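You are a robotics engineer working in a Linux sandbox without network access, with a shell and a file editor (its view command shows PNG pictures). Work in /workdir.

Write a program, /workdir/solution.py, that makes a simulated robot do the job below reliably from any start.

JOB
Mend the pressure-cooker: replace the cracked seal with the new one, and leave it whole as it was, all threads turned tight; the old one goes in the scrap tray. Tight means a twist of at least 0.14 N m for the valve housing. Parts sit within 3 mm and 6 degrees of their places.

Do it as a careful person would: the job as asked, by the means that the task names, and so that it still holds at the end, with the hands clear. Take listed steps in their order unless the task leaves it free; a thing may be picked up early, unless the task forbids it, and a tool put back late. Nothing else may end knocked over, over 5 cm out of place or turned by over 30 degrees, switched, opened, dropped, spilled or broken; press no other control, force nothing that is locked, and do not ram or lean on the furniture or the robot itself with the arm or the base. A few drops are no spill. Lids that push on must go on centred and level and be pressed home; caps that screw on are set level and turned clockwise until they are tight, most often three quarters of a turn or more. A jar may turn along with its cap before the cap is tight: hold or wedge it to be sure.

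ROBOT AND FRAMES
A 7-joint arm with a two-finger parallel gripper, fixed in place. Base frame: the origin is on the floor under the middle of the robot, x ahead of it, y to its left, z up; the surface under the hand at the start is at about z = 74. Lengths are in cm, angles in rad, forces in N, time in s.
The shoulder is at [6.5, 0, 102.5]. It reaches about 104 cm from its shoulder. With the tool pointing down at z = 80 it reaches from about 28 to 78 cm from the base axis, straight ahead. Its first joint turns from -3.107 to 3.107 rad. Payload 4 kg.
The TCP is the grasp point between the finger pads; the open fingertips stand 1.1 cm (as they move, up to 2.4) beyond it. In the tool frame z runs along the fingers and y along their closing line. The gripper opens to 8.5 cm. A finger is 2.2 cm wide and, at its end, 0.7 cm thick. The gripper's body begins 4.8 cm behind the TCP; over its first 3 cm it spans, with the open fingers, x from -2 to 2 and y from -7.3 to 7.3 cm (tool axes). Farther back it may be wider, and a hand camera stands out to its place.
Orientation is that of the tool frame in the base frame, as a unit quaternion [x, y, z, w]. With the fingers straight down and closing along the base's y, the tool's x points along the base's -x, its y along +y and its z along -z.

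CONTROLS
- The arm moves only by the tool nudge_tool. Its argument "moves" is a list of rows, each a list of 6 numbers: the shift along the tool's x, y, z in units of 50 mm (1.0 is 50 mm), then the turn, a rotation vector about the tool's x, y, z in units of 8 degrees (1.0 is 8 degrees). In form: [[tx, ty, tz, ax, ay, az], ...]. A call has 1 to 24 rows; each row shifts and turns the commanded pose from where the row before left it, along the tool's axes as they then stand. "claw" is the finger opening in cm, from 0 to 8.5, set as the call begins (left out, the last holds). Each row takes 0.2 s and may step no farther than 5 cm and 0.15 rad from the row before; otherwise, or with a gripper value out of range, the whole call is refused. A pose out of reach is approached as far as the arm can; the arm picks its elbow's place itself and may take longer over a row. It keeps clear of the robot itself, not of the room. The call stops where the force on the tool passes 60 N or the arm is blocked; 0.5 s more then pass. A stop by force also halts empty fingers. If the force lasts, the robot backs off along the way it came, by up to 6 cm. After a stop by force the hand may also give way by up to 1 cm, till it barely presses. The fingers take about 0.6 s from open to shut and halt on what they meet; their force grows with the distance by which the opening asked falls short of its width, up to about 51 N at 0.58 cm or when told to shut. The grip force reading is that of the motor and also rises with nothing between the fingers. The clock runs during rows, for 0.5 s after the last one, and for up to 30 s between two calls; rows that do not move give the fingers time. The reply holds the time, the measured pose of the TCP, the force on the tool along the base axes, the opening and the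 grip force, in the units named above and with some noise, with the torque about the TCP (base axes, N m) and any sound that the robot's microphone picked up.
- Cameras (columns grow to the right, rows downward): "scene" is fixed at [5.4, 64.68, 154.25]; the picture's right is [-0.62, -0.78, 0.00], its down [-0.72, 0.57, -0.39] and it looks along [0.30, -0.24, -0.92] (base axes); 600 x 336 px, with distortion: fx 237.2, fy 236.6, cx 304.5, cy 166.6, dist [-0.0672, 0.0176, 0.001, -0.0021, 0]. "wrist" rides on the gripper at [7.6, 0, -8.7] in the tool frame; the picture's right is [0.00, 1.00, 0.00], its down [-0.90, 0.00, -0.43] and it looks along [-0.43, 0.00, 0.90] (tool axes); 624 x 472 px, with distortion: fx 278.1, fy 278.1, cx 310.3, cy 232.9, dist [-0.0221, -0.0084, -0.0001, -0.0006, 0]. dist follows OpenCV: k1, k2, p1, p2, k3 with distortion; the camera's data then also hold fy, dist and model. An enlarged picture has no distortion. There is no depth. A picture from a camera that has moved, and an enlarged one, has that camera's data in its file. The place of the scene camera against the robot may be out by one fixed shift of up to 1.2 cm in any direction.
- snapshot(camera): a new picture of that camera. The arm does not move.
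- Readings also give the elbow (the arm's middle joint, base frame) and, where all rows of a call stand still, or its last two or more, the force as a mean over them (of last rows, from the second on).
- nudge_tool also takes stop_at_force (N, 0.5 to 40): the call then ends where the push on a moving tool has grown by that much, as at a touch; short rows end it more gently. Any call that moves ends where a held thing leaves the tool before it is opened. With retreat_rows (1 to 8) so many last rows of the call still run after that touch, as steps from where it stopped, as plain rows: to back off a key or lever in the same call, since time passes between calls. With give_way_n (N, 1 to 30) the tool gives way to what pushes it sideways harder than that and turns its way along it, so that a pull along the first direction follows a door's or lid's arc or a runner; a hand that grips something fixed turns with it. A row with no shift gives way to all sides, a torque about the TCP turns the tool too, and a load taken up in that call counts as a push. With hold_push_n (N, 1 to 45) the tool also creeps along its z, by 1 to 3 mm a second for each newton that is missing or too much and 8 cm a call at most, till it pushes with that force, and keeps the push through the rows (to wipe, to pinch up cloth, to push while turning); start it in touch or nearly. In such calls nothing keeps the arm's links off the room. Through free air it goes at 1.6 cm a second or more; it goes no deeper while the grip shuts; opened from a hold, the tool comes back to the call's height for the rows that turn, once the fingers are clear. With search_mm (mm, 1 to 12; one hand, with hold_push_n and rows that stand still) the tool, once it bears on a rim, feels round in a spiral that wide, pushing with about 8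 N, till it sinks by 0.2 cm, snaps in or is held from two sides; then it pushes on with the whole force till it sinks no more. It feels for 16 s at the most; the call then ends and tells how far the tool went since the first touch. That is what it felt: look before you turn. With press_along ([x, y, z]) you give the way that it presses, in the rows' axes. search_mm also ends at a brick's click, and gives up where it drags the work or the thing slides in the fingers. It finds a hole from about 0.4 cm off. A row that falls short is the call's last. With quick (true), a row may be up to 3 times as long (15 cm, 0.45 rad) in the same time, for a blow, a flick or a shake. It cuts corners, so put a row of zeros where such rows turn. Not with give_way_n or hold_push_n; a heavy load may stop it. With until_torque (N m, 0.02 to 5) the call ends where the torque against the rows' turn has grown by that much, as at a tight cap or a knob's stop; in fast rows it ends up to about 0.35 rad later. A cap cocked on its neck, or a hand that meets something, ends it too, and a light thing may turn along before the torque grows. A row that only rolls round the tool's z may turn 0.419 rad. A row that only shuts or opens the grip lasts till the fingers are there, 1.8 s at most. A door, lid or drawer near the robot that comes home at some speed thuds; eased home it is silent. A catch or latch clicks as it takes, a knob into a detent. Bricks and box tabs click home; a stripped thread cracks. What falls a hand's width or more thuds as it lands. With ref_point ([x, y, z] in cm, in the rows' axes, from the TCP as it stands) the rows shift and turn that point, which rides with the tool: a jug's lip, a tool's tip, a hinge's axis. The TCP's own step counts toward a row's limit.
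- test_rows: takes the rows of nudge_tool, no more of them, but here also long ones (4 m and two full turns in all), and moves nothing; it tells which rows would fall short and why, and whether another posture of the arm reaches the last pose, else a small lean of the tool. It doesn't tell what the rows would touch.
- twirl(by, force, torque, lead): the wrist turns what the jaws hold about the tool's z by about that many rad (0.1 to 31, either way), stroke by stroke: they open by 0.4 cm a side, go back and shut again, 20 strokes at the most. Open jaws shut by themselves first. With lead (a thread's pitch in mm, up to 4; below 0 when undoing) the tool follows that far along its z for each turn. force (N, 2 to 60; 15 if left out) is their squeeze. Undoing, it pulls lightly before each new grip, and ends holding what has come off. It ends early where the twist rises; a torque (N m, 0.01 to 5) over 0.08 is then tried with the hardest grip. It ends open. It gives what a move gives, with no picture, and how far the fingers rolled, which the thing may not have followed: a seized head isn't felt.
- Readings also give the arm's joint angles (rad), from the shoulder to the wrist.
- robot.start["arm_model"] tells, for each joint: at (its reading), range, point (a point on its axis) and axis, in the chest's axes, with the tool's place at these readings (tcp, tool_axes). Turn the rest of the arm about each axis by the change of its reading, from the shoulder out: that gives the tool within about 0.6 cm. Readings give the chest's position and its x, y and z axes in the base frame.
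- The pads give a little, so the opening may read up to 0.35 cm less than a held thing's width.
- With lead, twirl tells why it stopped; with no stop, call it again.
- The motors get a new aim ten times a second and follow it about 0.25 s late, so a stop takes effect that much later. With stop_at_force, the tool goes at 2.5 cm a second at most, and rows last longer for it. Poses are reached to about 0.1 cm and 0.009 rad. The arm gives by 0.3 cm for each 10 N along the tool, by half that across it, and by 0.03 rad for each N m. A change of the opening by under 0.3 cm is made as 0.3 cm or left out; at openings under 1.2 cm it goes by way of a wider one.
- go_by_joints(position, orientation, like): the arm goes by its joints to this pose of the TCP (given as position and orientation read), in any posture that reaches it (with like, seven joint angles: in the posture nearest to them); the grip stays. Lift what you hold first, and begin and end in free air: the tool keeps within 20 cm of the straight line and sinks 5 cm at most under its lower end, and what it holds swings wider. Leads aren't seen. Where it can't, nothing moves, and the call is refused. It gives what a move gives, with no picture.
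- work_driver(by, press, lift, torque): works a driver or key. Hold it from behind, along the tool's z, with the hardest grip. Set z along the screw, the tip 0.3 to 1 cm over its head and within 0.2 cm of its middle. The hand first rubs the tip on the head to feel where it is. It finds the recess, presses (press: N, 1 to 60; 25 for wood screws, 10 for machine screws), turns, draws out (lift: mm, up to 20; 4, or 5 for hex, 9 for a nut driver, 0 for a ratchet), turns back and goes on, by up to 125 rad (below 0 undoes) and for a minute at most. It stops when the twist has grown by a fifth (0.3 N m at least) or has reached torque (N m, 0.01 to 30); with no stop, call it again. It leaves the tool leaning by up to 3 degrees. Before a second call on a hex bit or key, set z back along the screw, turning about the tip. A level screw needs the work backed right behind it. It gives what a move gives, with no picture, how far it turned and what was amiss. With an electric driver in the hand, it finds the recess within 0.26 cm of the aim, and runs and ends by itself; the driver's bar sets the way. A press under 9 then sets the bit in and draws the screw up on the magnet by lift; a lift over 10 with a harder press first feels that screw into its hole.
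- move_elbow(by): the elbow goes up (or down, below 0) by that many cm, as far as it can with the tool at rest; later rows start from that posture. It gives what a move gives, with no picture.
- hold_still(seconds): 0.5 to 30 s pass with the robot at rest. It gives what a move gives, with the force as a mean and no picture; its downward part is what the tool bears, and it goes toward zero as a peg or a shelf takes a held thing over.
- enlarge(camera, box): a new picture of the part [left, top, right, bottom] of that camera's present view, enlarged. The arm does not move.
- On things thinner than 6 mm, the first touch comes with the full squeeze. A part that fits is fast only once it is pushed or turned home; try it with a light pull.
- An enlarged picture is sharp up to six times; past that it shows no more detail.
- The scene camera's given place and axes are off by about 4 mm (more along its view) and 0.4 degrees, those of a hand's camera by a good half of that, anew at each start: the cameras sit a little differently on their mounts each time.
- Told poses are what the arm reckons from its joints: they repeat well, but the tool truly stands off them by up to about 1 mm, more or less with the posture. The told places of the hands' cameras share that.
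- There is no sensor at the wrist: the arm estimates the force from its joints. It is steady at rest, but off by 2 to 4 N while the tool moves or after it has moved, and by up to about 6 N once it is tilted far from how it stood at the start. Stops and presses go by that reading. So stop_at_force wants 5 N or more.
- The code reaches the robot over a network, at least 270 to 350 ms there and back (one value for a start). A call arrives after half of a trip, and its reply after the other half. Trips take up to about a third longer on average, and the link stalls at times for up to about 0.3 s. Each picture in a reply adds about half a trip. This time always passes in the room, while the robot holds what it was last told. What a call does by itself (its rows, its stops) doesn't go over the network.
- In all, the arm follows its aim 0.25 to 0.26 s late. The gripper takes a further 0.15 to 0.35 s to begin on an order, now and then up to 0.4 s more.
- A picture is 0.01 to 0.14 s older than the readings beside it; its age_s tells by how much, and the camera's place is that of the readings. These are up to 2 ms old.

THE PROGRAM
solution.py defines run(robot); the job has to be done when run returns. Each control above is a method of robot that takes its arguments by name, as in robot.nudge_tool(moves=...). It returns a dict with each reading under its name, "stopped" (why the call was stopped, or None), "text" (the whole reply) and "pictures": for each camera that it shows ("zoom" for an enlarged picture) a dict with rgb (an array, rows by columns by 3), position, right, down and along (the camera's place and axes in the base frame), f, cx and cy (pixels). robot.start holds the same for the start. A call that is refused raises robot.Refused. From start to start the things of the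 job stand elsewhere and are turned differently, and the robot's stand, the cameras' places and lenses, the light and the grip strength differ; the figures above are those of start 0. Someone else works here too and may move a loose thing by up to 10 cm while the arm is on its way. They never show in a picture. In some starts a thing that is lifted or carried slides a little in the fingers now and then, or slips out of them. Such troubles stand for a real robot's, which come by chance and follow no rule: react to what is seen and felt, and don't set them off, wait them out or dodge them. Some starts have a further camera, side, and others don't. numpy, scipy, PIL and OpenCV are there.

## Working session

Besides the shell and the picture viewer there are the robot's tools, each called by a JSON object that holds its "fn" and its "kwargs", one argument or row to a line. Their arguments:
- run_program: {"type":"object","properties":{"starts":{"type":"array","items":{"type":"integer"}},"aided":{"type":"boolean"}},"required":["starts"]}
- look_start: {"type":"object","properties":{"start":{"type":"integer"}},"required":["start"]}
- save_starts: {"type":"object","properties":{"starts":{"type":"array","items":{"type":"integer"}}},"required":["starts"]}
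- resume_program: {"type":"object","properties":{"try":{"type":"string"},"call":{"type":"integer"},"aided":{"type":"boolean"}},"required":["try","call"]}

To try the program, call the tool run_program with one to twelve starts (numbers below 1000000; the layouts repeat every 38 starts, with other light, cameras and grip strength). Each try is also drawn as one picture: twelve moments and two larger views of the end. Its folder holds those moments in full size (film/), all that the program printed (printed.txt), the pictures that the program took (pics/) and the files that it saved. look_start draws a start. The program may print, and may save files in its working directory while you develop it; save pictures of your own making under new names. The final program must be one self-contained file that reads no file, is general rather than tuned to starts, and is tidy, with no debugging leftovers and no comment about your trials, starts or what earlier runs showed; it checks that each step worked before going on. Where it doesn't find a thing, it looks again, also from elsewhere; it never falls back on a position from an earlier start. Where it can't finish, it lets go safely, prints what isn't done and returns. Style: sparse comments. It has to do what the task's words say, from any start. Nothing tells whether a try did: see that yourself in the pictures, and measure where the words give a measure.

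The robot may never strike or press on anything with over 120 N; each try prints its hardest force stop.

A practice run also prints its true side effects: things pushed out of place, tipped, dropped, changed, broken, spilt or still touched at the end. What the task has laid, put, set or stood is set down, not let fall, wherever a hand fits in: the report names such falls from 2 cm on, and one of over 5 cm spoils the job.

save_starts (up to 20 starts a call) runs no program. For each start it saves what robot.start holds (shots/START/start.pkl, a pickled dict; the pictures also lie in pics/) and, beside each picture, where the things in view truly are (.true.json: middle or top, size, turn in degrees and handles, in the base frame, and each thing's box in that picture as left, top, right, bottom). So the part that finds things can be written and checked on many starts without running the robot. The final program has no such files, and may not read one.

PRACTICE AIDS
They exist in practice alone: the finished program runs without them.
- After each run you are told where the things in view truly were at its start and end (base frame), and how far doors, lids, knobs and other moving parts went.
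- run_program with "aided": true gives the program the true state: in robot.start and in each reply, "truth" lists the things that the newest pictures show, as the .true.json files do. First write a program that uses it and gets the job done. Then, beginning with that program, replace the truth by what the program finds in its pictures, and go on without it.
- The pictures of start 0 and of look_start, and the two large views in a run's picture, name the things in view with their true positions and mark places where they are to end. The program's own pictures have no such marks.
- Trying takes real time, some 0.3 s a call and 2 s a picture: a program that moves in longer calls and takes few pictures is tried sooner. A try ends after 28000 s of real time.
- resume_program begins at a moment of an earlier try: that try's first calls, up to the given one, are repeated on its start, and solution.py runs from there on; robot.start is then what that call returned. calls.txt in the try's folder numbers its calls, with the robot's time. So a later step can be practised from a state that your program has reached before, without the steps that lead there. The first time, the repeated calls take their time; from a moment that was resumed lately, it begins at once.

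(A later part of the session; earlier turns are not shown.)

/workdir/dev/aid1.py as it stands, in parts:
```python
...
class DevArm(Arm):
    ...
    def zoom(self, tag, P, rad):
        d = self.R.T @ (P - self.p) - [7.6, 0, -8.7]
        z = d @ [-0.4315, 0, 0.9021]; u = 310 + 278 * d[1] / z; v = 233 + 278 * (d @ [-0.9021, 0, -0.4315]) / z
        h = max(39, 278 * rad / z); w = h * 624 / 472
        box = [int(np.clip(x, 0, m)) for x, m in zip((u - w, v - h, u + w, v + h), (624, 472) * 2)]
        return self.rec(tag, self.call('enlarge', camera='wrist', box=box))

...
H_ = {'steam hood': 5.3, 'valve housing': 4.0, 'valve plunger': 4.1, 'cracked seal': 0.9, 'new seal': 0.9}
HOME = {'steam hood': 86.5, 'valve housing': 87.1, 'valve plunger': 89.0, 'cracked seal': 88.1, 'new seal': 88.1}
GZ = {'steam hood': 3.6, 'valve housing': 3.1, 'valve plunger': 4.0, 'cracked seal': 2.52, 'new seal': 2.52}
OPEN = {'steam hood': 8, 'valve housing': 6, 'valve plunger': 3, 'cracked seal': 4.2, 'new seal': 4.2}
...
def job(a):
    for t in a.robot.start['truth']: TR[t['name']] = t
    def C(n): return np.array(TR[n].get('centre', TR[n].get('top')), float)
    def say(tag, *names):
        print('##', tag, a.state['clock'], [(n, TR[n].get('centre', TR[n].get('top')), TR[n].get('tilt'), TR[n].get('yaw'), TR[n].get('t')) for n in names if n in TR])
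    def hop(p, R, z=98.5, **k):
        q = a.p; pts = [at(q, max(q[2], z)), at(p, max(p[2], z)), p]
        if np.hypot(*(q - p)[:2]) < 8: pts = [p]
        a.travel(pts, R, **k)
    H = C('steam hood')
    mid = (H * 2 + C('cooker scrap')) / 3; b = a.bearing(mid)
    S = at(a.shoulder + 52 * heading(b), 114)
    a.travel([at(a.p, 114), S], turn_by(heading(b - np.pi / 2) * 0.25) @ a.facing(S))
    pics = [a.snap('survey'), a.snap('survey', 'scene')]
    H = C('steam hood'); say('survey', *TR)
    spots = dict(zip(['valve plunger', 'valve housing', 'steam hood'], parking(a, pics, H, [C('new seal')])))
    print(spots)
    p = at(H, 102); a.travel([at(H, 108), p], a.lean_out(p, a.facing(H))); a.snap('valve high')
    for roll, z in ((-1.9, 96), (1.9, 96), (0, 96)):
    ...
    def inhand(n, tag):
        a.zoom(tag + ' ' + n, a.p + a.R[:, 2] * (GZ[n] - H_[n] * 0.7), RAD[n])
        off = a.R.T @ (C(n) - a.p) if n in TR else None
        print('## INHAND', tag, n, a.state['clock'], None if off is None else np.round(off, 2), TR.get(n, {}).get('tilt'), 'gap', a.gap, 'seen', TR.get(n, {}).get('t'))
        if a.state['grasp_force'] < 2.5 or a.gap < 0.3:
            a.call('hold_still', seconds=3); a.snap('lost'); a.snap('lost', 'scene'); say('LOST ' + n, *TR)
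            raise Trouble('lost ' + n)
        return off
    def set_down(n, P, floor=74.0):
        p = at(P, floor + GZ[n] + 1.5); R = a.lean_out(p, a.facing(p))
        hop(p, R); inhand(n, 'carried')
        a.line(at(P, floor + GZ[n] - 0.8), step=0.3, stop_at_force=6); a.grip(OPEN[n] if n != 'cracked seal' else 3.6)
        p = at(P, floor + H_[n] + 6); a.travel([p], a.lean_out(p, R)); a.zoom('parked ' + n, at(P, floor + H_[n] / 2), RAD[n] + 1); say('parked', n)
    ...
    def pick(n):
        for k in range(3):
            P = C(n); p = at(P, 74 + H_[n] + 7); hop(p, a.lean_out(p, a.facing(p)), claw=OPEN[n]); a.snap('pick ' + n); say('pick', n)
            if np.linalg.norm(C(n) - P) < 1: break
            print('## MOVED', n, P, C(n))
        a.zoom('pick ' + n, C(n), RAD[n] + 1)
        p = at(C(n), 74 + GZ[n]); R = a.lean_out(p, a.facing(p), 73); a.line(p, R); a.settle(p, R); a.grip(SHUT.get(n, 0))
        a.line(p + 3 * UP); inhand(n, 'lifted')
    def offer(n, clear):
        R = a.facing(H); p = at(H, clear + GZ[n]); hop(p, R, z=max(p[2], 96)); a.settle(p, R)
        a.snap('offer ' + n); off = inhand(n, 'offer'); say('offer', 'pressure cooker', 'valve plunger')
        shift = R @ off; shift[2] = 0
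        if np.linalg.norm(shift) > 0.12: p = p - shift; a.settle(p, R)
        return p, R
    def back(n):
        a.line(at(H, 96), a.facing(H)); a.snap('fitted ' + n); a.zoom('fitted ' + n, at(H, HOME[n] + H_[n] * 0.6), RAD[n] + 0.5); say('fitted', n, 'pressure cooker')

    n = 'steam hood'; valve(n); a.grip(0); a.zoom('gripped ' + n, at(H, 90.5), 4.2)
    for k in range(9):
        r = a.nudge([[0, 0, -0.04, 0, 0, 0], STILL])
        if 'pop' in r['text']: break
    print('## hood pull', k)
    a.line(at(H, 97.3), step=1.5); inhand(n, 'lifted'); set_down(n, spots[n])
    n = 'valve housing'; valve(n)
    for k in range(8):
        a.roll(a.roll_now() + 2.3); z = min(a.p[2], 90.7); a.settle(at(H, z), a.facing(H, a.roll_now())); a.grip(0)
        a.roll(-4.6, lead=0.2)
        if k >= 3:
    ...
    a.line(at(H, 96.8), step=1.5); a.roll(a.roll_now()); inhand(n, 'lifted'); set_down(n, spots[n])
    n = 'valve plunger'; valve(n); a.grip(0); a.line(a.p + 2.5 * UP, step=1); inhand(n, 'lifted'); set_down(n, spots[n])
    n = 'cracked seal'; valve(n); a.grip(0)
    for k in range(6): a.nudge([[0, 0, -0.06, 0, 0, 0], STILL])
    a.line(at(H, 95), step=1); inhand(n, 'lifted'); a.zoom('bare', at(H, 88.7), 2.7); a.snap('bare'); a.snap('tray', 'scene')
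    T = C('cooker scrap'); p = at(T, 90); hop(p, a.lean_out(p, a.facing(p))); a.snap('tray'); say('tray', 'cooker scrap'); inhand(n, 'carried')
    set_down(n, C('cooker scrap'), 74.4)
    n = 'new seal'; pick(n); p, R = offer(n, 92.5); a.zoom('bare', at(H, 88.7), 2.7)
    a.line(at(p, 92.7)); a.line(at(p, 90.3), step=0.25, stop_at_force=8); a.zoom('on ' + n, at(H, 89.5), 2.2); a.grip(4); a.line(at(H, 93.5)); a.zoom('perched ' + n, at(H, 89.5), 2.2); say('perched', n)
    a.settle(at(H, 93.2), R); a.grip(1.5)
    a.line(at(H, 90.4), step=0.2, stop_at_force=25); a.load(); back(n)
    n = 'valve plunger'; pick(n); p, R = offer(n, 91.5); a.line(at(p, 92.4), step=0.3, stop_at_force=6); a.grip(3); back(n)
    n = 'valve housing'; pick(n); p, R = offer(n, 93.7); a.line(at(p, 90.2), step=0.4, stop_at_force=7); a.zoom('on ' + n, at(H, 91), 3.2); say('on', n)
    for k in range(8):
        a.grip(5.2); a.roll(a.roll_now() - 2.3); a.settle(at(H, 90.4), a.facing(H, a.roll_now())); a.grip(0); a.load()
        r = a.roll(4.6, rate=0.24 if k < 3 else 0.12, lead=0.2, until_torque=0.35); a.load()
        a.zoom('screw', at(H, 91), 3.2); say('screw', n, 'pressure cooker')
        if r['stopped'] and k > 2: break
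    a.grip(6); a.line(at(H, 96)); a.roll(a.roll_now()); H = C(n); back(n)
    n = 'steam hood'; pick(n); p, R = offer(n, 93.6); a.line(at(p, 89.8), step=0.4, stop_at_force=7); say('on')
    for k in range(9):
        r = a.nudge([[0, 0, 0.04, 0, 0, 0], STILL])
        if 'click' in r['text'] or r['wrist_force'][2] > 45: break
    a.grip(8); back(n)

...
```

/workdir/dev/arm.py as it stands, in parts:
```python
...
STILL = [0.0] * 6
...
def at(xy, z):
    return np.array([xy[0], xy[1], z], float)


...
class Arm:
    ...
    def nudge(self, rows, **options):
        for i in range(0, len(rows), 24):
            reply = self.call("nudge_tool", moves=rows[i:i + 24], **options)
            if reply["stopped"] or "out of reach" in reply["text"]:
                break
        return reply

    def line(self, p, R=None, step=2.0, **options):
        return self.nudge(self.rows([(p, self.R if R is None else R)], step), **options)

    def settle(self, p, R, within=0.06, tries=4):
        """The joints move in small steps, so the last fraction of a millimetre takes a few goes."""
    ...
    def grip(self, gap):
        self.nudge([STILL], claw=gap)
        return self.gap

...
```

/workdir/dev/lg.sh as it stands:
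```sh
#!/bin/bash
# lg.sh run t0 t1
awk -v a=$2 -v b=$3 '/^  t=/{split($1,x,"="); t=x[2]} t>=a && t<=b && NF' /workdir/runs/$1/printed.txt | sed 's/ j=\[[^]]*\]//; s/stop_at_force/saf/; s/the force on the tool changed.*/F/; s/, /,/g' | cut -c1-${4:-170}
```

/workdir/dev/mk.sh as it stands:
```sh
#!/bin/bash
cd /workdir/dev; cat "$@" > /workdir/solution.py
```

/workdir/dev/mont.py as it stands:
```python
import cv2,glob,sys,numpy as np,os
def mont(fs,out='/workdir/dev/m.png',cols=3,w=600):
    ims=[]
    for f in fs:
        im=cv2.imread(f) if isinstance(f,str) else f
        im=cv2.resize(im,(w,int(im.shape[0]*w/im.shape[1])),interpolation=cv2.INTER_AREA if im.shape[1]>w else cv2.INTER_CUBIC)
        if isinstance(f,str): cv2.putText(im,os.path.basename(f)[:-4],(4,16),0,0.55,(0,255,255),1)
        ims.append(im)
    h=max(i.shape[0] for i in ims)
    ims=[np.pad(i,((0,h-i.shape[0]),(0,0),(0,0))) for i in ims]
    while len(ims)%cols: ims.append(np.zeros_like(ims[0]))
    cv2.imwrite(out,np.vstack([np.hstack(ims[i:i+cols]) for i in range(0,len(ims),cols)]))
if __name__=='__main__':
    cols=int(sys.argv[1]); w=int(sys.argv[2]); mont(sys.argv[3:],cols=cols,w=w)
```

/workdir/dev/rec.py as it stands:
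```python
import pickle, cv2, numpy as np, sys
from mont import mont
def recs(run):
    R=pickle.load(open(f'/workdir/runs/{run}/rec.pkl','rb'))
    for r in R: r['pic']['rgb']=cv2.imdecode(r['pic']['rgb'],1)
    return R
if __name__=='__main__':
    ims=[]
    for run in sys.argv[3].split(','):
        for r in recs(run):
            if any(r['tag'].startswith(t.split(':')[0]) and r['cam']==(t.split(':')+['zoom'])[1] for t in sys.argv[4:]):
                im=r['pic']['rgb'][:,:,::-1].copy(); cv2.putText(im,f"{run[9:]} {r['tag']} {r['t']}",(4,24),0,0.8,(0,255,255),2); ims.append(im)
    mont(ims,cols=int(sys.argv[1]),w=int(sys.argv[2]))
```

{"fn": "resume_program", "kwargs": {
  "try": "014_start1",
  "call": 134,
  "aided": true
}}

```text
start 1: the program ran to its end; ended at 586 s after 259 calls; force stops 0; side effects: none; picture: runs/017_start1/film.png
truly, at the start (base frame, cm): pressure cooker middle [43.0, 59.3, 81.7], turned 131.0 degrees; new seal middle [41.0, 37.0, 74.4], turned -92.0 degrees; valve plunger middle [46.3, 55.5, 91.1], turned 131.0 degrees; steam hood middle [46.3, 55.5, 89.2], turned 131.0 degrees; cooker scrap top [62.4, 32.3, 74.4], turned -61.0 degrees
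truly, at the end (base frame, cm): pressure cooker middle [36.8, 84.7, 81.8], turned 125.0 degrees; new seal middle [39.5, 81.0, 89.4], turned -106.0 degrees; valve plunger middle [25.9, 49.9, 76.0], turned 147.0 degrees; valve housing middle [26.0, 61.0, 76.0], turned -105.0 degrees; steam hood middle [31.0, 40.9, 76.6], turned 136.0 degrees; cracked seal middle [62.3, 32.4, 74.8], turned 104.0 degrees; cooker scrap top [62.5, 32.4, 74.4], turned -61.0 degrees; leaflet middle [67.7, 75.0, 87.3], turned -54.0 degrees; scrap tray middle [62.5, 32.4, 75.3], turned -61.0 degrees
, 77.11] F=[-0.1, -0.8, -0.3] Tz=-0.26 gap=3.97 g=0.1 j=[1.05, 1.48, 1.0, 0.02, -1.0, 1.63, -0.32]  ['out of reach, approached as far as the arm can: row 1 (row 1: joint 4 at its end (1 is at the shoulder); short']
  t=578.5 nudge9 {} p=[43.4, 64.09, 77.15] F=[0.9, -1.5, 0.4] Tz=-0.22 gap=3.97 g=0.0 j=[1.06, 1.47, 1.01, 0.04, -1.01, 1.62, -0.29]  ['out of reach, approached as far as the arm can: row 1 (row 1: joint 4 at its end (1 is at the shoulder); short']
  t=579.6 nudge9 {} p=[43.25, 64.33, 77.04] F=[-1.2, -0.7, -0.6] Tz=-0.2 gap=3.97 g=0.0 j=[1.06, 1.48, 1.01, 0.02, -1.02, 1.62, -0.29]  ['out of reach, approached as far as the arm can: row 1 (row 1: joint 4 at its end (1 is at the shoulder); short']
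  t=581.0 nudge1 {'claw': 2.2} p=[43.25, 64.31, 77.02] F=[-1.2, -0.6, -0.5] Tz=-0.19 gap=2.15 g=0.1 j=[1.06, 1.48, 1.01, 0.02, -1.02, 1.62, -0.29]  
  t=586.3 nudge19 {} p=[46.21, 55.51, 94.05] F=[-0.4, 0.4, -0.5] Tz=-0.27 gap=2.2 g=0.1 j=[1.1, 1.14, 0.99, 0.41, -0.88, 1.76, 0.18]
```

```bash
cd /workdir; grep '^##' runs/017_start1/printed.txt | cut -c1-220; cd dev; python3 rec.py 6 320 017_start1 above in free; ./lg.sh 017_start1 229 275 150
```

```text
## try 91.9 (0, 0) e [-0.01  0.01  0.04] above ([46.3, 55.6, 90.3], 1) in ([46.4, 55.6, 89.8], 3) free ([46.4, 55.6, 89.7], 7)
## relaid {'name': 'new seal', 'centre': [52.0, 35.1, 74.4], 'size': [2.6, 2.5, 0.9], 'yaw': -107.0, 'tilt': 0, 'foot_top_z': [74.0, 74.9], 't': 247.5}
## try 91.9 (0.1, 0) e [0.14 0.05 0.06] above ([46.3, 55.5, 89.9], 0) in ([46.3, 55.5, 89.7], 3) free ([46.3, 55.5, 89.7], 3)
## try 91.9 (-0.1, 0) e [-0.07 -0.01 -0.02] above ([46.2, 55.5, 90.5], 3) in ([46.3, 55.5, 90.1], 3) free ([46.3, 55.5, 89.7], 3)
## try 91.9 (0, 0.1) e [ 0.04 -0.06 -0.11] above ([46.3, 55.8, 89.5], 38) in ([46.3, 55.8, 89.5], 40) free ([46.3, 55.8, 89.5], 41)
## relaid {'name': 'new seal', 'centre': [46.1, 55.8, 89.4], 'size': [2.6, 2.5, 0.9], 'yaw': -100.0, 'tilt': 47, 'foot_top_z': [87.8, 91.0], 't': 320.8}
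## try 91.9 (0.2, 0) e [ 0.23 -0.06 -0.06] above ([41.5, 72.4, 89.4], 47) in ([41.5, 72.4, 89.4], 47) free ([41.5, 72.4, 89.4], 47)
## relaid {'name': 'new seal', 'centre': [41.5, 72.4, 89.4], 'size': [2.6, 2.5, 0.9], 'yaw': -105.0, 'tilt': 47, 'foot_top_z': [87.8, 91.0], 't': 338.6}
## try 91.9 (-0.2, 0) e [-0.2  -0.03  0.07] above ([41.5, 72.4, 89.4], 47) in ([41.5, 72.4, 89.4], 47) free ([41.5, 72.4, 89.4], 47)
## relaid {'name': 'new seal', 'centre': [41.5, 72.4, 89.4], 'size': [2.6, 2.5, 0.9], 'yaw': -105.0, 'tilt': 47, 'foot_top_z': [87.8, 91.0], 't': 338.6}
## try 91.9 (0, -0.2) e [-0.01 -0.19  0.04] above ([41.5, 72.4, 89.4], 47) in ([41.5, 72.4, 89.4], 47) free ([41.5, 72.4, 89.4], 47)
## relaid {'name': 'new seal', 'centre': [41.5, 72.4, 89.4], 'size': [2.6, 2.5, 0.9], 'yaw': -105.0, 'tilt': 47, 'foot_top_z': [87.8, 91.0], 't': 338.6}
## try 92.15 (0, 0) e [-0.03  0.01  0.  ] above ([41.5, 72.4, 89.4], 47) in ([41.5, 72.4, 89.4], 47) free ([41.5, 72.4, 89.4], 47)
## relaid {'name': 'new seal', 'centre': [41.5, 72.4, 89.4], 'size': [2.6, 2.5, 0.9], 'yaw': -105.0, 'tilt': 47, 'foot_top_z': [87.8, 91.0], 't': 338.6}
## try 92.15 (0.12, 0) e [ 0.08  0.06 -0.01] above ([41.5, 72.4, 89.4], 47) in ([41.5, 72.4, 89.4], 47) free ([41.5, 72.4, 89.4], 47)
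## relaid {'name': 'new seal', 'centre': [41.5, 72.4, 89.4], 'size': [2.6, 2.5, 0.9], 'yaw': -105.0, 'tilt': 47, 'foot_top_z': [87.8, 91.0], 't': 338.6}
## try 92.15 (-0.12, 0) e [-0.14  0.01 -0.02] above ([41.5, 72.4, 89.4], 47) in ([41.5, 72.4, 89.4], 47) free ([41.5, 72.4, 89.4], 47)
## relaid {'name': 'new seal', 'centre': [41.5, 72.4, 89.4], 'size': [2.6, 2.5, 0.9], 'yaw': -105.0, 'tilt': 47, 'foot_top_z': [87.8, 91.0], 't': 338.6}
  t=230.7 nudge3 {} p=[46.36,55.46,92.38] F=[-0.1,-0.3,-0.8] Tz=-0.28 gap=2.32 g=4.2  
  t=231.7 nudge1 {} p=[46.28,55.53,92.45] F=[-0.2,-1.2,-1.0] Tz=-0.22 gap=2.32 g=4.6  
  t=233.2 nudge1 {} p=[46.3,55.49,91.86] F=[-1.6,-0.4,-0.6] Tz=-0.28 gap=2.32 g=4.3  
  t=235.1 nudge1 {'claw': 3.4} p=[46.3,55.49,91.87] F=[-0.8,-0.3,-1.2] Tz=-0.25 gap=3.39 g=0.0  
## try 91.9 (0,0) e [-0.01  0.01  0.04] above ([46.3,55.6,90.3],1) in ([46.4,55.6,89.8],3) free ([46.4,55.6,89.7],7)
  t=236.5 nudge1 {} p=[46.3,55.53,91.81] F=[-0.3,-0.9,-1.3] Tz=-0.2 gap=3.39 g=0.0  
  t=237.9 nudge1 {'claw': 2.1} p=[46.36,55.51,91.78] F=[0.4,-1.1,-1.4] Tz=-0.2 gap=2.23 g=4.9  
  t=239.5 nudge4 {} p=[46.27,55.49,93.52] F=[0.2,-0.9,0.1] Tz=-0.25 gap=2.23 g=5.1  
  t=243.1 nudge14 {} p=[52.17,34.96,77.99] F=[-1.4,-0.3,-0.5] Tz=-0.02 gap=2.23 g=4.6  
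  t=244.9 nudge5 {'saf': 6} p=[51.97,35.01,76.69] F=[-2.0,0.2,2.4] Tz=-0.12 gap=2.23 g=5.2  
  t=246.3 nudge1 {'claw': 4} p=[51.95,35.01,76.58] F=[-1.0,0.9,-0.5] Tz=-0.03 gap=4.03 g=0.1  
  t=247.5 nudge2 {} p=[51.97,35.03,80.0] F=[-1.2,-0.2,-1.1] Tz=-0.01 gap=4.03 g=0.1  
## relaid {'name': 'new seal','centre': [52.0,35.1,74.4],'size': [2.6,2.5,0.9],'yaw': -107.0,'tilt': 0,'foot_top_z': [74.0,74.9],'t': 247.5}
  t=249.2 nudge2 {} p=[52.04,35.11,76.51] F=[-1.9,-0.2,-1.0] Tz=0.01 gap=4.03 g=0.0  
  t=250.2 nudge1 {} p=[52.04,35.1,76.52] F=[-2.0,0.0,-1.3] Tz=0.01 gap=4.03 g=0.0  
  t=251.8 nudge1 {'claw': 2.2} p=[52.05,35.1,76.53] F=[-1.9,0.0,-0.9] Tz=0.01 gap=2.23 g=5.2  
  t=255.6 nudge14 {} p=[46.19,55.63,93.96] F=[-1.4,-0.3,-1.0] Tz=-0.22 gap=2.23 g=5.2  
  t=256.8 nudge2 {} p=[46.35,55.58,92.39] F=[-1.0,-1.3,-1.3] Tz=-0.22 gap=2.23 g=4.9  
  t=258.2 nudge1 {} p=[46.4,55.55,92.18] F=[-1.3,-1.9,2.6] Tz=-0.1 gap=2.23 g=4.5  
  t=259.2 nudge1 {} p=[46.43,55.56,92.11] F=[-1.6,-1.6,4.3] Tz=-0.02 gap=2.23 g=4.7  
  t=260.2 nudge1 {} p=[46.42,55.58,91.84] F=[-0.3,-1.2,4.4] Tz=-0.08 gap=2.23 g=5.1  
  t=262.5 nudge1 {'claw': 3.4} p=[46.42,55.58,91.84] F=[-0.9,-1.0,0.0] Tz=-0.09 gap=3.45 g=0.1  
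## try 91.9 (0.1,0) e [0.14 0.05 0.06] above ([46.3,55.5,89.9],0) in ([46.3,55.5,89.7],3) free ([46.3,55.5,89.7],3)
  t=264.0 nudge1 {} p=[46.23,55.53,91.43] F=[-0.9,-1.0,-0.8] Tz=-0.13 gap=3.45 g=0.1  
  t=265.0 nudge1 {} p=[46.34,55.51,91.68] F=[-1.4,-0.5,-1.8] Tz=-0.12 gap=3.45 g=0.1  
  t=266.0 nudge1 {} p=[46.18,55.58,91.84] F=[-2.6,-1.1,-0.1] Tz=-0.13 gap=3.45 g=0.0  
  t=267.0 nudge1 {} p=[46.3,55.48,91.74] F=[-1.9,-0.3,-0.6] Tz=-0.14 gap=3.45 g=0.1  
  t=269.2 nudge1 {'claw': 2.2} p=[46.34,55.4,91.61] F=[-1.4,-0.2,-1.0] Tz=-0.19 gap=2.49 g=13.1  
  t=271.5 nudge4 {} p=[46.39,55.45,93.57] F=[-0.1,-0.4,-1.6] Tz=-0.17 gap=2.49 g=12.9  
  t=272.7 nudge2 {} p=[46.18,55.43,92.47] F=[0.4,-0.1,-0.6] Tz=-0.12 gap=2.49 g=13.5  
  t=274.0 nudge1 {} p=[46.3,55.43,92.41] F=[0.1,0.3,-1.3] Tz=-0.06 gap=2.49 g=13.4  
  t=275.0 nudge1 {} p=[46.26,55.46,92.37] F=[0.7,0.4,-1.4] Tz=-0.02 gap=2.49 g=13.0  
```

View /workdir/dev/m.png

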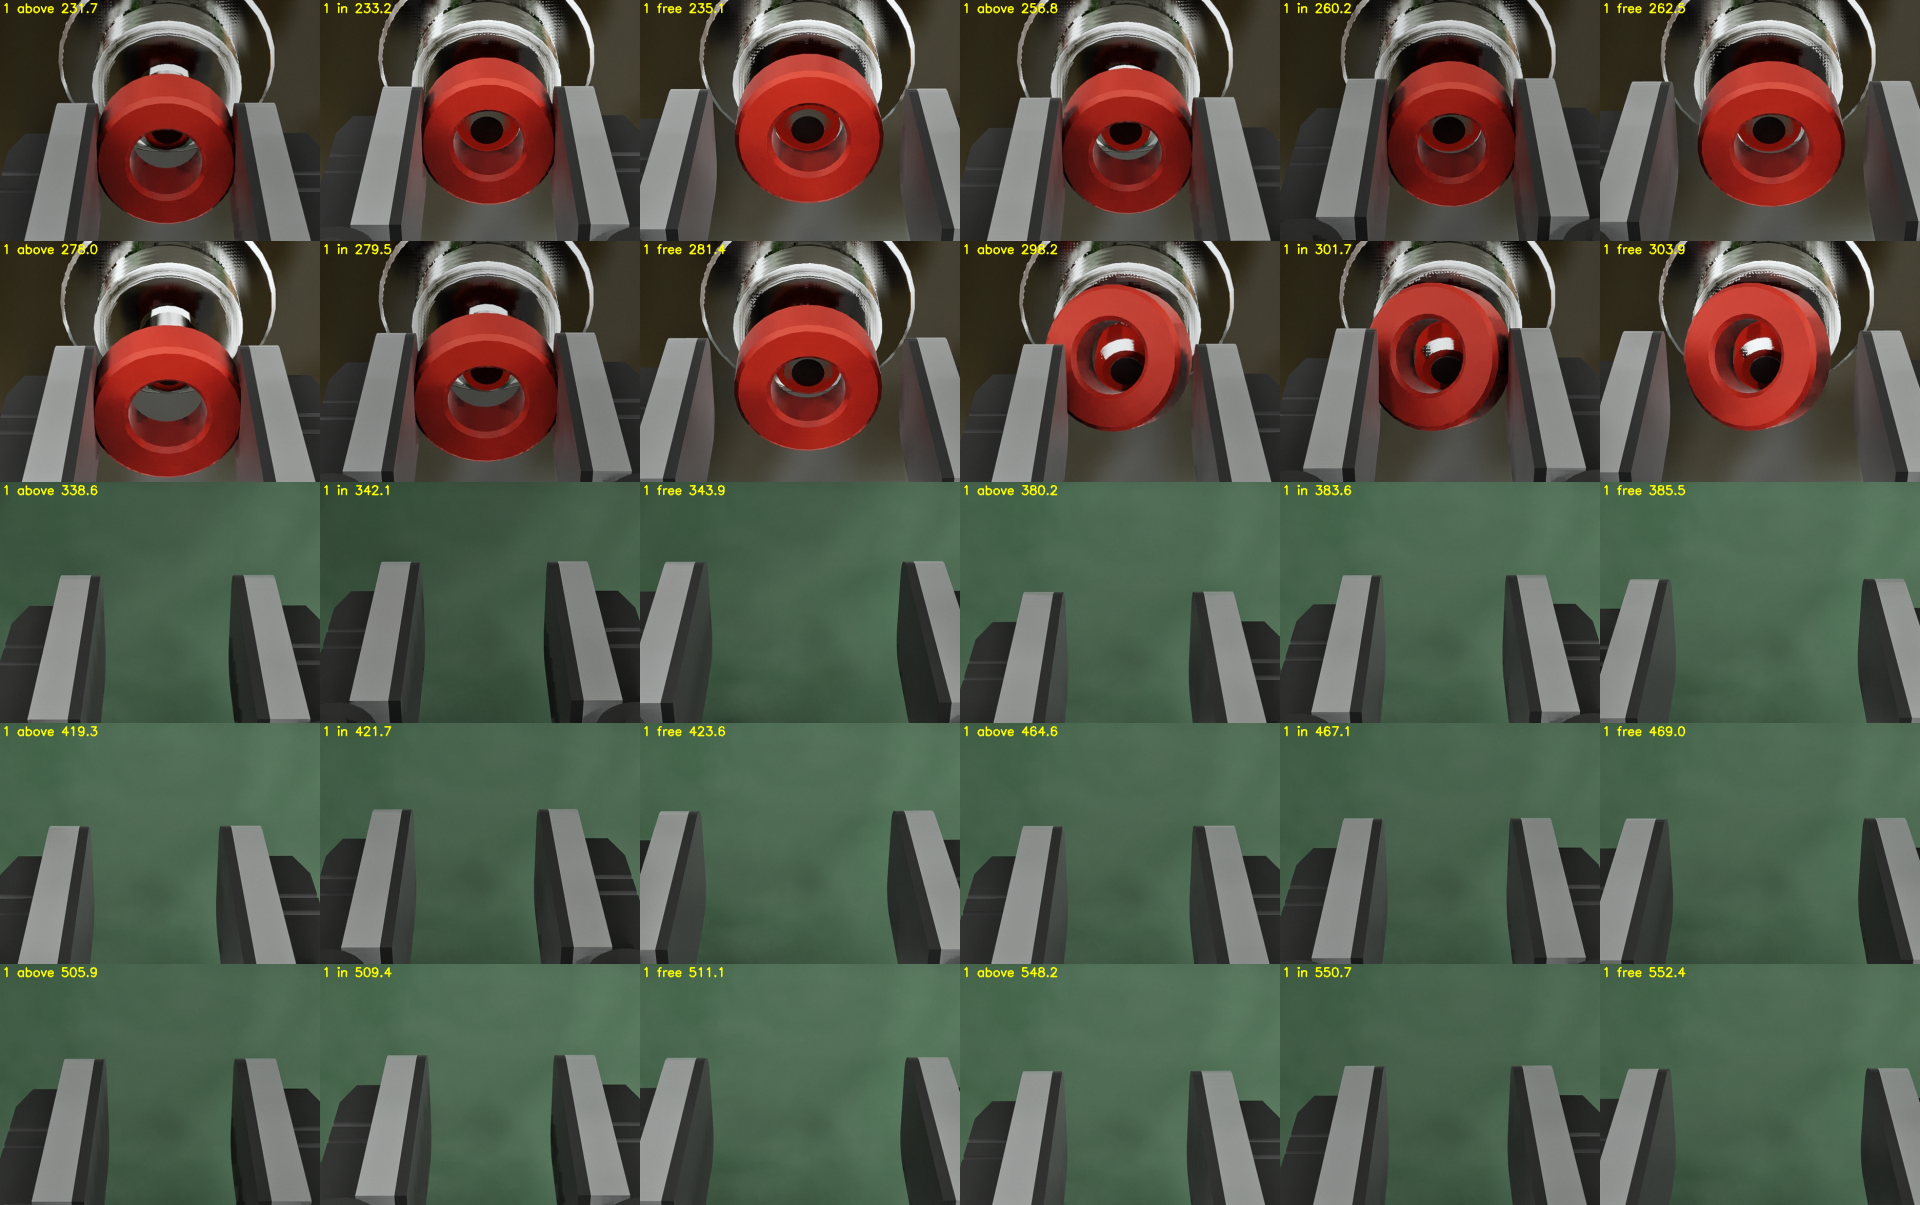

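```bash
cd /workdir/dev; ./lg.sh 017_start1 278 322 150
```

```text
  t=278.0 nudge1 {} p=[46.24,55.43,92.32] F=[-0.1,0.5,-0.7] Tz=-0.17 gap=2.49 g=13.2  
  t=279.5 nudge1 {} p=[46.25,55.45,91.92] F=[0.0,0.5,-1.2] Tz=-0.11 gap=2.49 g=13.3  
  t=281.4 nudge1 {'claw': 3.4} p=[46.26,55.43,91.97] F=[0.0,0.5,-1.1] Tz=-0.1 gap=3.45 g=0.0  
## try 91.9 (-0.1,0) e [-0.07 -0.01 -0.02] above ([46.2,55.5,90.5],3) in ([46.3,55.5,90.1],3) free ([46.3,55.5,89.7],3)
  t=282.9 nudge1 {} p=[46.25,55.47,91.77] F=[0.0,0.4,-1.2] Tz=-0.12 gap=3.45 g=0.1  
  t=284.0 nudge1 {} p=[46.34,55.53,91.75] F=[-0.4,0.6,-1.0] Tz=-0.03 gap=3.45 g=0.0  
  t=285.0 nudge1 {} p=[46.34,55.54,91.76] F=[-0.4,0.3,-0.5] Tz=-0.02 gap=3.45 g=0.3  
  t=285.9 nudge1 {} p=[46.22,55.54,91.75] F=[-0.5,0.6,-0.7] Tz=-0.09 gap=3.45 g=0.1  
  t=286.9 nudge1 {} p=[46.27,55.43,91.77] F=[-0.6,0.8,-0.8] Tz=-0.1 gap=3.45 g=0.1  
  t=287.9 nudge1 {} p=[46.38,55.44,91.81] F=[-0.8,0.2,-1.4] Tz=-0.16 gap=3.45 g=0.1  
  t=290.1 nudge1 {'claw': 2.2} p=[46.34,55.52,91.76] F=[-0.6,-0.1,-1.1] Tz=-0.18 gap=2.35 g=3.1 stopped in row 1: the held thing left the tool; the co
  t=291.9 nudge4 {} p=[46.37,55.52,93.44] F=[-1.1,0.0,0.3] Tz=-0.27 gap=2.23 g=0.0 stopped in row 4: the held thing left the tool; the commande 
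  t=293.1 nudge2 {} p=[46.33,55.43,92.44] F=[-0.8,-0.7,-0.4] Tz=-0.19 gap=2.23 g=0.0  
  t=294.1 nudge1 {} p=[46.34,55.42,92.44] F=[-0.7,-0.7,-0.5] Tz=-0.19 gap=2.23 g=0.1  
  t=295.1 nudge1 {} p=[46.44,55.46,92.39] F=[-1.3,-1.0,0.8] Tz=-0.19 gap=2.23 g=0.1  
  t=296.2 nudge1 {} p=[46.44,55.47,92.39] F=[-0.9,-1.0,0.1] Tz=-0.19 gap=2.23 g=0.5  
  t=297.2 nudge1 {} p=[46.31,55.43,92.36] F=[-0.4,-1.0,-0.3] Tz=-0.23 gap=2.23 g=0.0  
  t=298.2 nudge1 {} p=[46.32,55.44,92.35] F=[-0.4,-1.1,-0.3] Tz=-0.24 gap=2.23 g=0.2  
  t=299.6 nudge1 {} p=[46.31,55.53,92.21] F=[-2.0,-0.5,2.4] Tz=-0.22 gap=2.29 g=0.7  
  t=300.6 nudge1 {} p=[46.28,55.58,92.04] F=[-3.4,-0.4,3.8] Tz=-0.17 gap=2.29 g=1.8  
  t=301.7 nudge1 {} p=[46.28,55.57,92.01] F=[-3.9,1.0,4.7] Tz=-0.19 gap=2.32 g=2.1  
  t=303.9 nudge1 {'claw': 3.4} p=[46.28,55.56,91.99] F=[-0.5,-1.4,-0.7] Tz=-0.21 gap=3.39 g=0.0  
## try 91.9 (0,0.1) e [ 0.04 -0.06 -0.11] above ([46.3,55.8,89.5],38) in ([46.3,55.8,89.5],40) free ([46.3,55.8,89.5],41)
  t=305.4 nudge1 {} p=[46.33,55.28,91.2] F=[-3.8,0.6,0.2] Tz=-0.1 gap=3.45 g=1.6  
  t=306.6 nudge1 {} p=[46.47,55.41,91.42] F=[-2.4,1.9,-0.9] Tz=-0.14 gap=3.39 g=1.0  
  t=307.6 nudge1 {} p=[46.54,55.37,91.6] F=[-1.1,0.2,-1.3] Tz=-0.1 gap=3.39 g=0.1  
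  t=308.6 nudge1 {} p=[46.16,55.61,91.63] F=[0.0,-0.4,-0.5] Tz=-0.05 gap=3.39 g=0.1  
  t=309.6 nudge1 {} p=[46.33,55.48,91.5] F=[0.5,0.1,-0.5] Tz=-0.04 gap=3.39 g=0.1  
  t=311.0 nudge1 {'claw': 2.1} p=[46.14,55.67,91.55] F=[-1.1,2.7,-0.1] Tz=-0.1 gap=2.49 g=14.2  
  t=312.5 nudge4 {} p=[46.35,55.51,92.96] F=[-0.4,-0.5,-0.4] Tz=-0.18 gap=2.0 g=0.1 stopped in row 4: the held thing left the tool; the commande 
  t=316.3 nudge14 {} p=[52.0,35.06,77.92] F=[0.0,-1.6,-1.2] Tz=-0.29 gap=2.0 g=0.0  
  t=318.2 nudge5 {'saf': 6} p=[52.03,34.98,76.71] F=[0.4,-1.6,-0.9] Tz=-0.12 gap=2.0 g=0.1  
  t=319.6 nudge1 {'claw': 4} p=[52.03,34.97,76.7] F=[0.5,-1.6,-0.8] Tz=-0.11 gap=4.0 g=0.0  
  t=320.8 nudge2 {} p=[51.95,34.96,79.99] F=[-1.3,-1.0,-2.2] Tz=-0.21 gap=4.0 g=0.0  
## relaid {'name': 'new seal','centre': [46.1,55.8,89.4],'size': [2.6,2.5,0.9],'yaw': -100.0,'tilt': 47,'foot_top_z': [87.8,91.0],'t': 320.8}
```

```bash
cd /workdir/dev
python3 - <<'EOF'
s=open('aid1.py').read()
s=s.replace("""        if np.linalg.norm(shift) > 0.12: p = p - shift; a.settle(p, R)
        return p, R""","""        if np.linalg.norm(shift) > 0.12: p = p - shift; a.settle(p, R)
        GZ[n] = off[2] + H_[n] / 2
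        return p, R""")
s=s.replace("""        hop(p, R); inhand(n, 'carried')
""","""        hop(p, R); off = inhand(n, 'carried'); gz = off[2] + H_[n] / 2
""").replace("a.line(at(P, floor + GZ[n] - 0.8), step=0.3","a.line(at(P, floor + gz - 0.8), step=0.3")
s=s.replace("""    a.line(at(p, 92.7)); a.line(at(p, 90.3), step=0.25, stop_at_force=8); a.zoom('on ' + n, at(H, 89.5), 2.2); a.grip(4); a.line(at(H, 93.5)); a.zoom('perched ' + n, at(H, 89.5), 2.2); say('perched', n)
    a.settle(at(H, 93.2), R); a.grip(1.5)""","""    a.settle(at(p, 89.9 + GZ[n]), R, 0.05); a.zoom('above ' + n, at(H, 90), 2.2); a.line(at(p, 89.35 + GZ[n])); a.zoom('on ' + n, at(H, 89.5), 2.2); a.grip(3.6); a.line(at(H, 93.5)); a.zoom('perched ' + n, at(H, 89.5), 2.2); say('perched', n)
    a.settle(at(H, 93.2), R); a.grip(1.5)""")
s=s.replace("if 'click' in r['text'] or r['wrist_force'][2] > 45: break","if 'snap' in r['text'] or r['wrist_force'][2] > 45: break").replace("""    for k in range(9):
        r = a.nudge([[0, 0, 0.04, 0, 0, 0], STILL])""","""    for k in range(12):
        r = a.nudge([[0, 0, 0.06, 0, 0, 0], STILL])""")
s=s.replace("a.line(at(p, 92.4), step=0.3, stop_at_force=6)","a.line(at(p, 88.4 + GZ[n]), step=0.3, stop_at_force=6)").replace("a.line(at(p, 90.2), step=0.4, stop_at_force=7)","a.line(at(p, 87.1 + GZ[n]), step=0.4, stop_at_force=7)").replace("a.line(at(p, 89.8), step=0.4, stop_at_force=7)","a.line(at(p, 86.2 + GZ[n]), step=0.4, stop_at_force=7)")
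s=s.replace("'cracked seal': 2.52, 'new seal': 2.52}","'cracked seal': 2.45, 'new seal': 2.45}")
s=s.replace("""    H = C('steam hood')
    mid""","""    GZ = dict(GZ0); H = C('steam hood')
    mid""").replace("GZ = {'steam","GZ0 = {'steam")
s=s.replace("""            P = C(n); p = at(P, 74 + H_[n] + 7)""","""            GZ[n] = GZ0[n]; P = C(n); p = at(P, 74 + H_[n] + 7)""")
open('aid1.py','w').write(s)
EOF
./mk.sh arm.py aid1.py; python3 -c "import ast;ast.parse(open('/workdir/solution.py').read())"; nproc
```

```text
2
```

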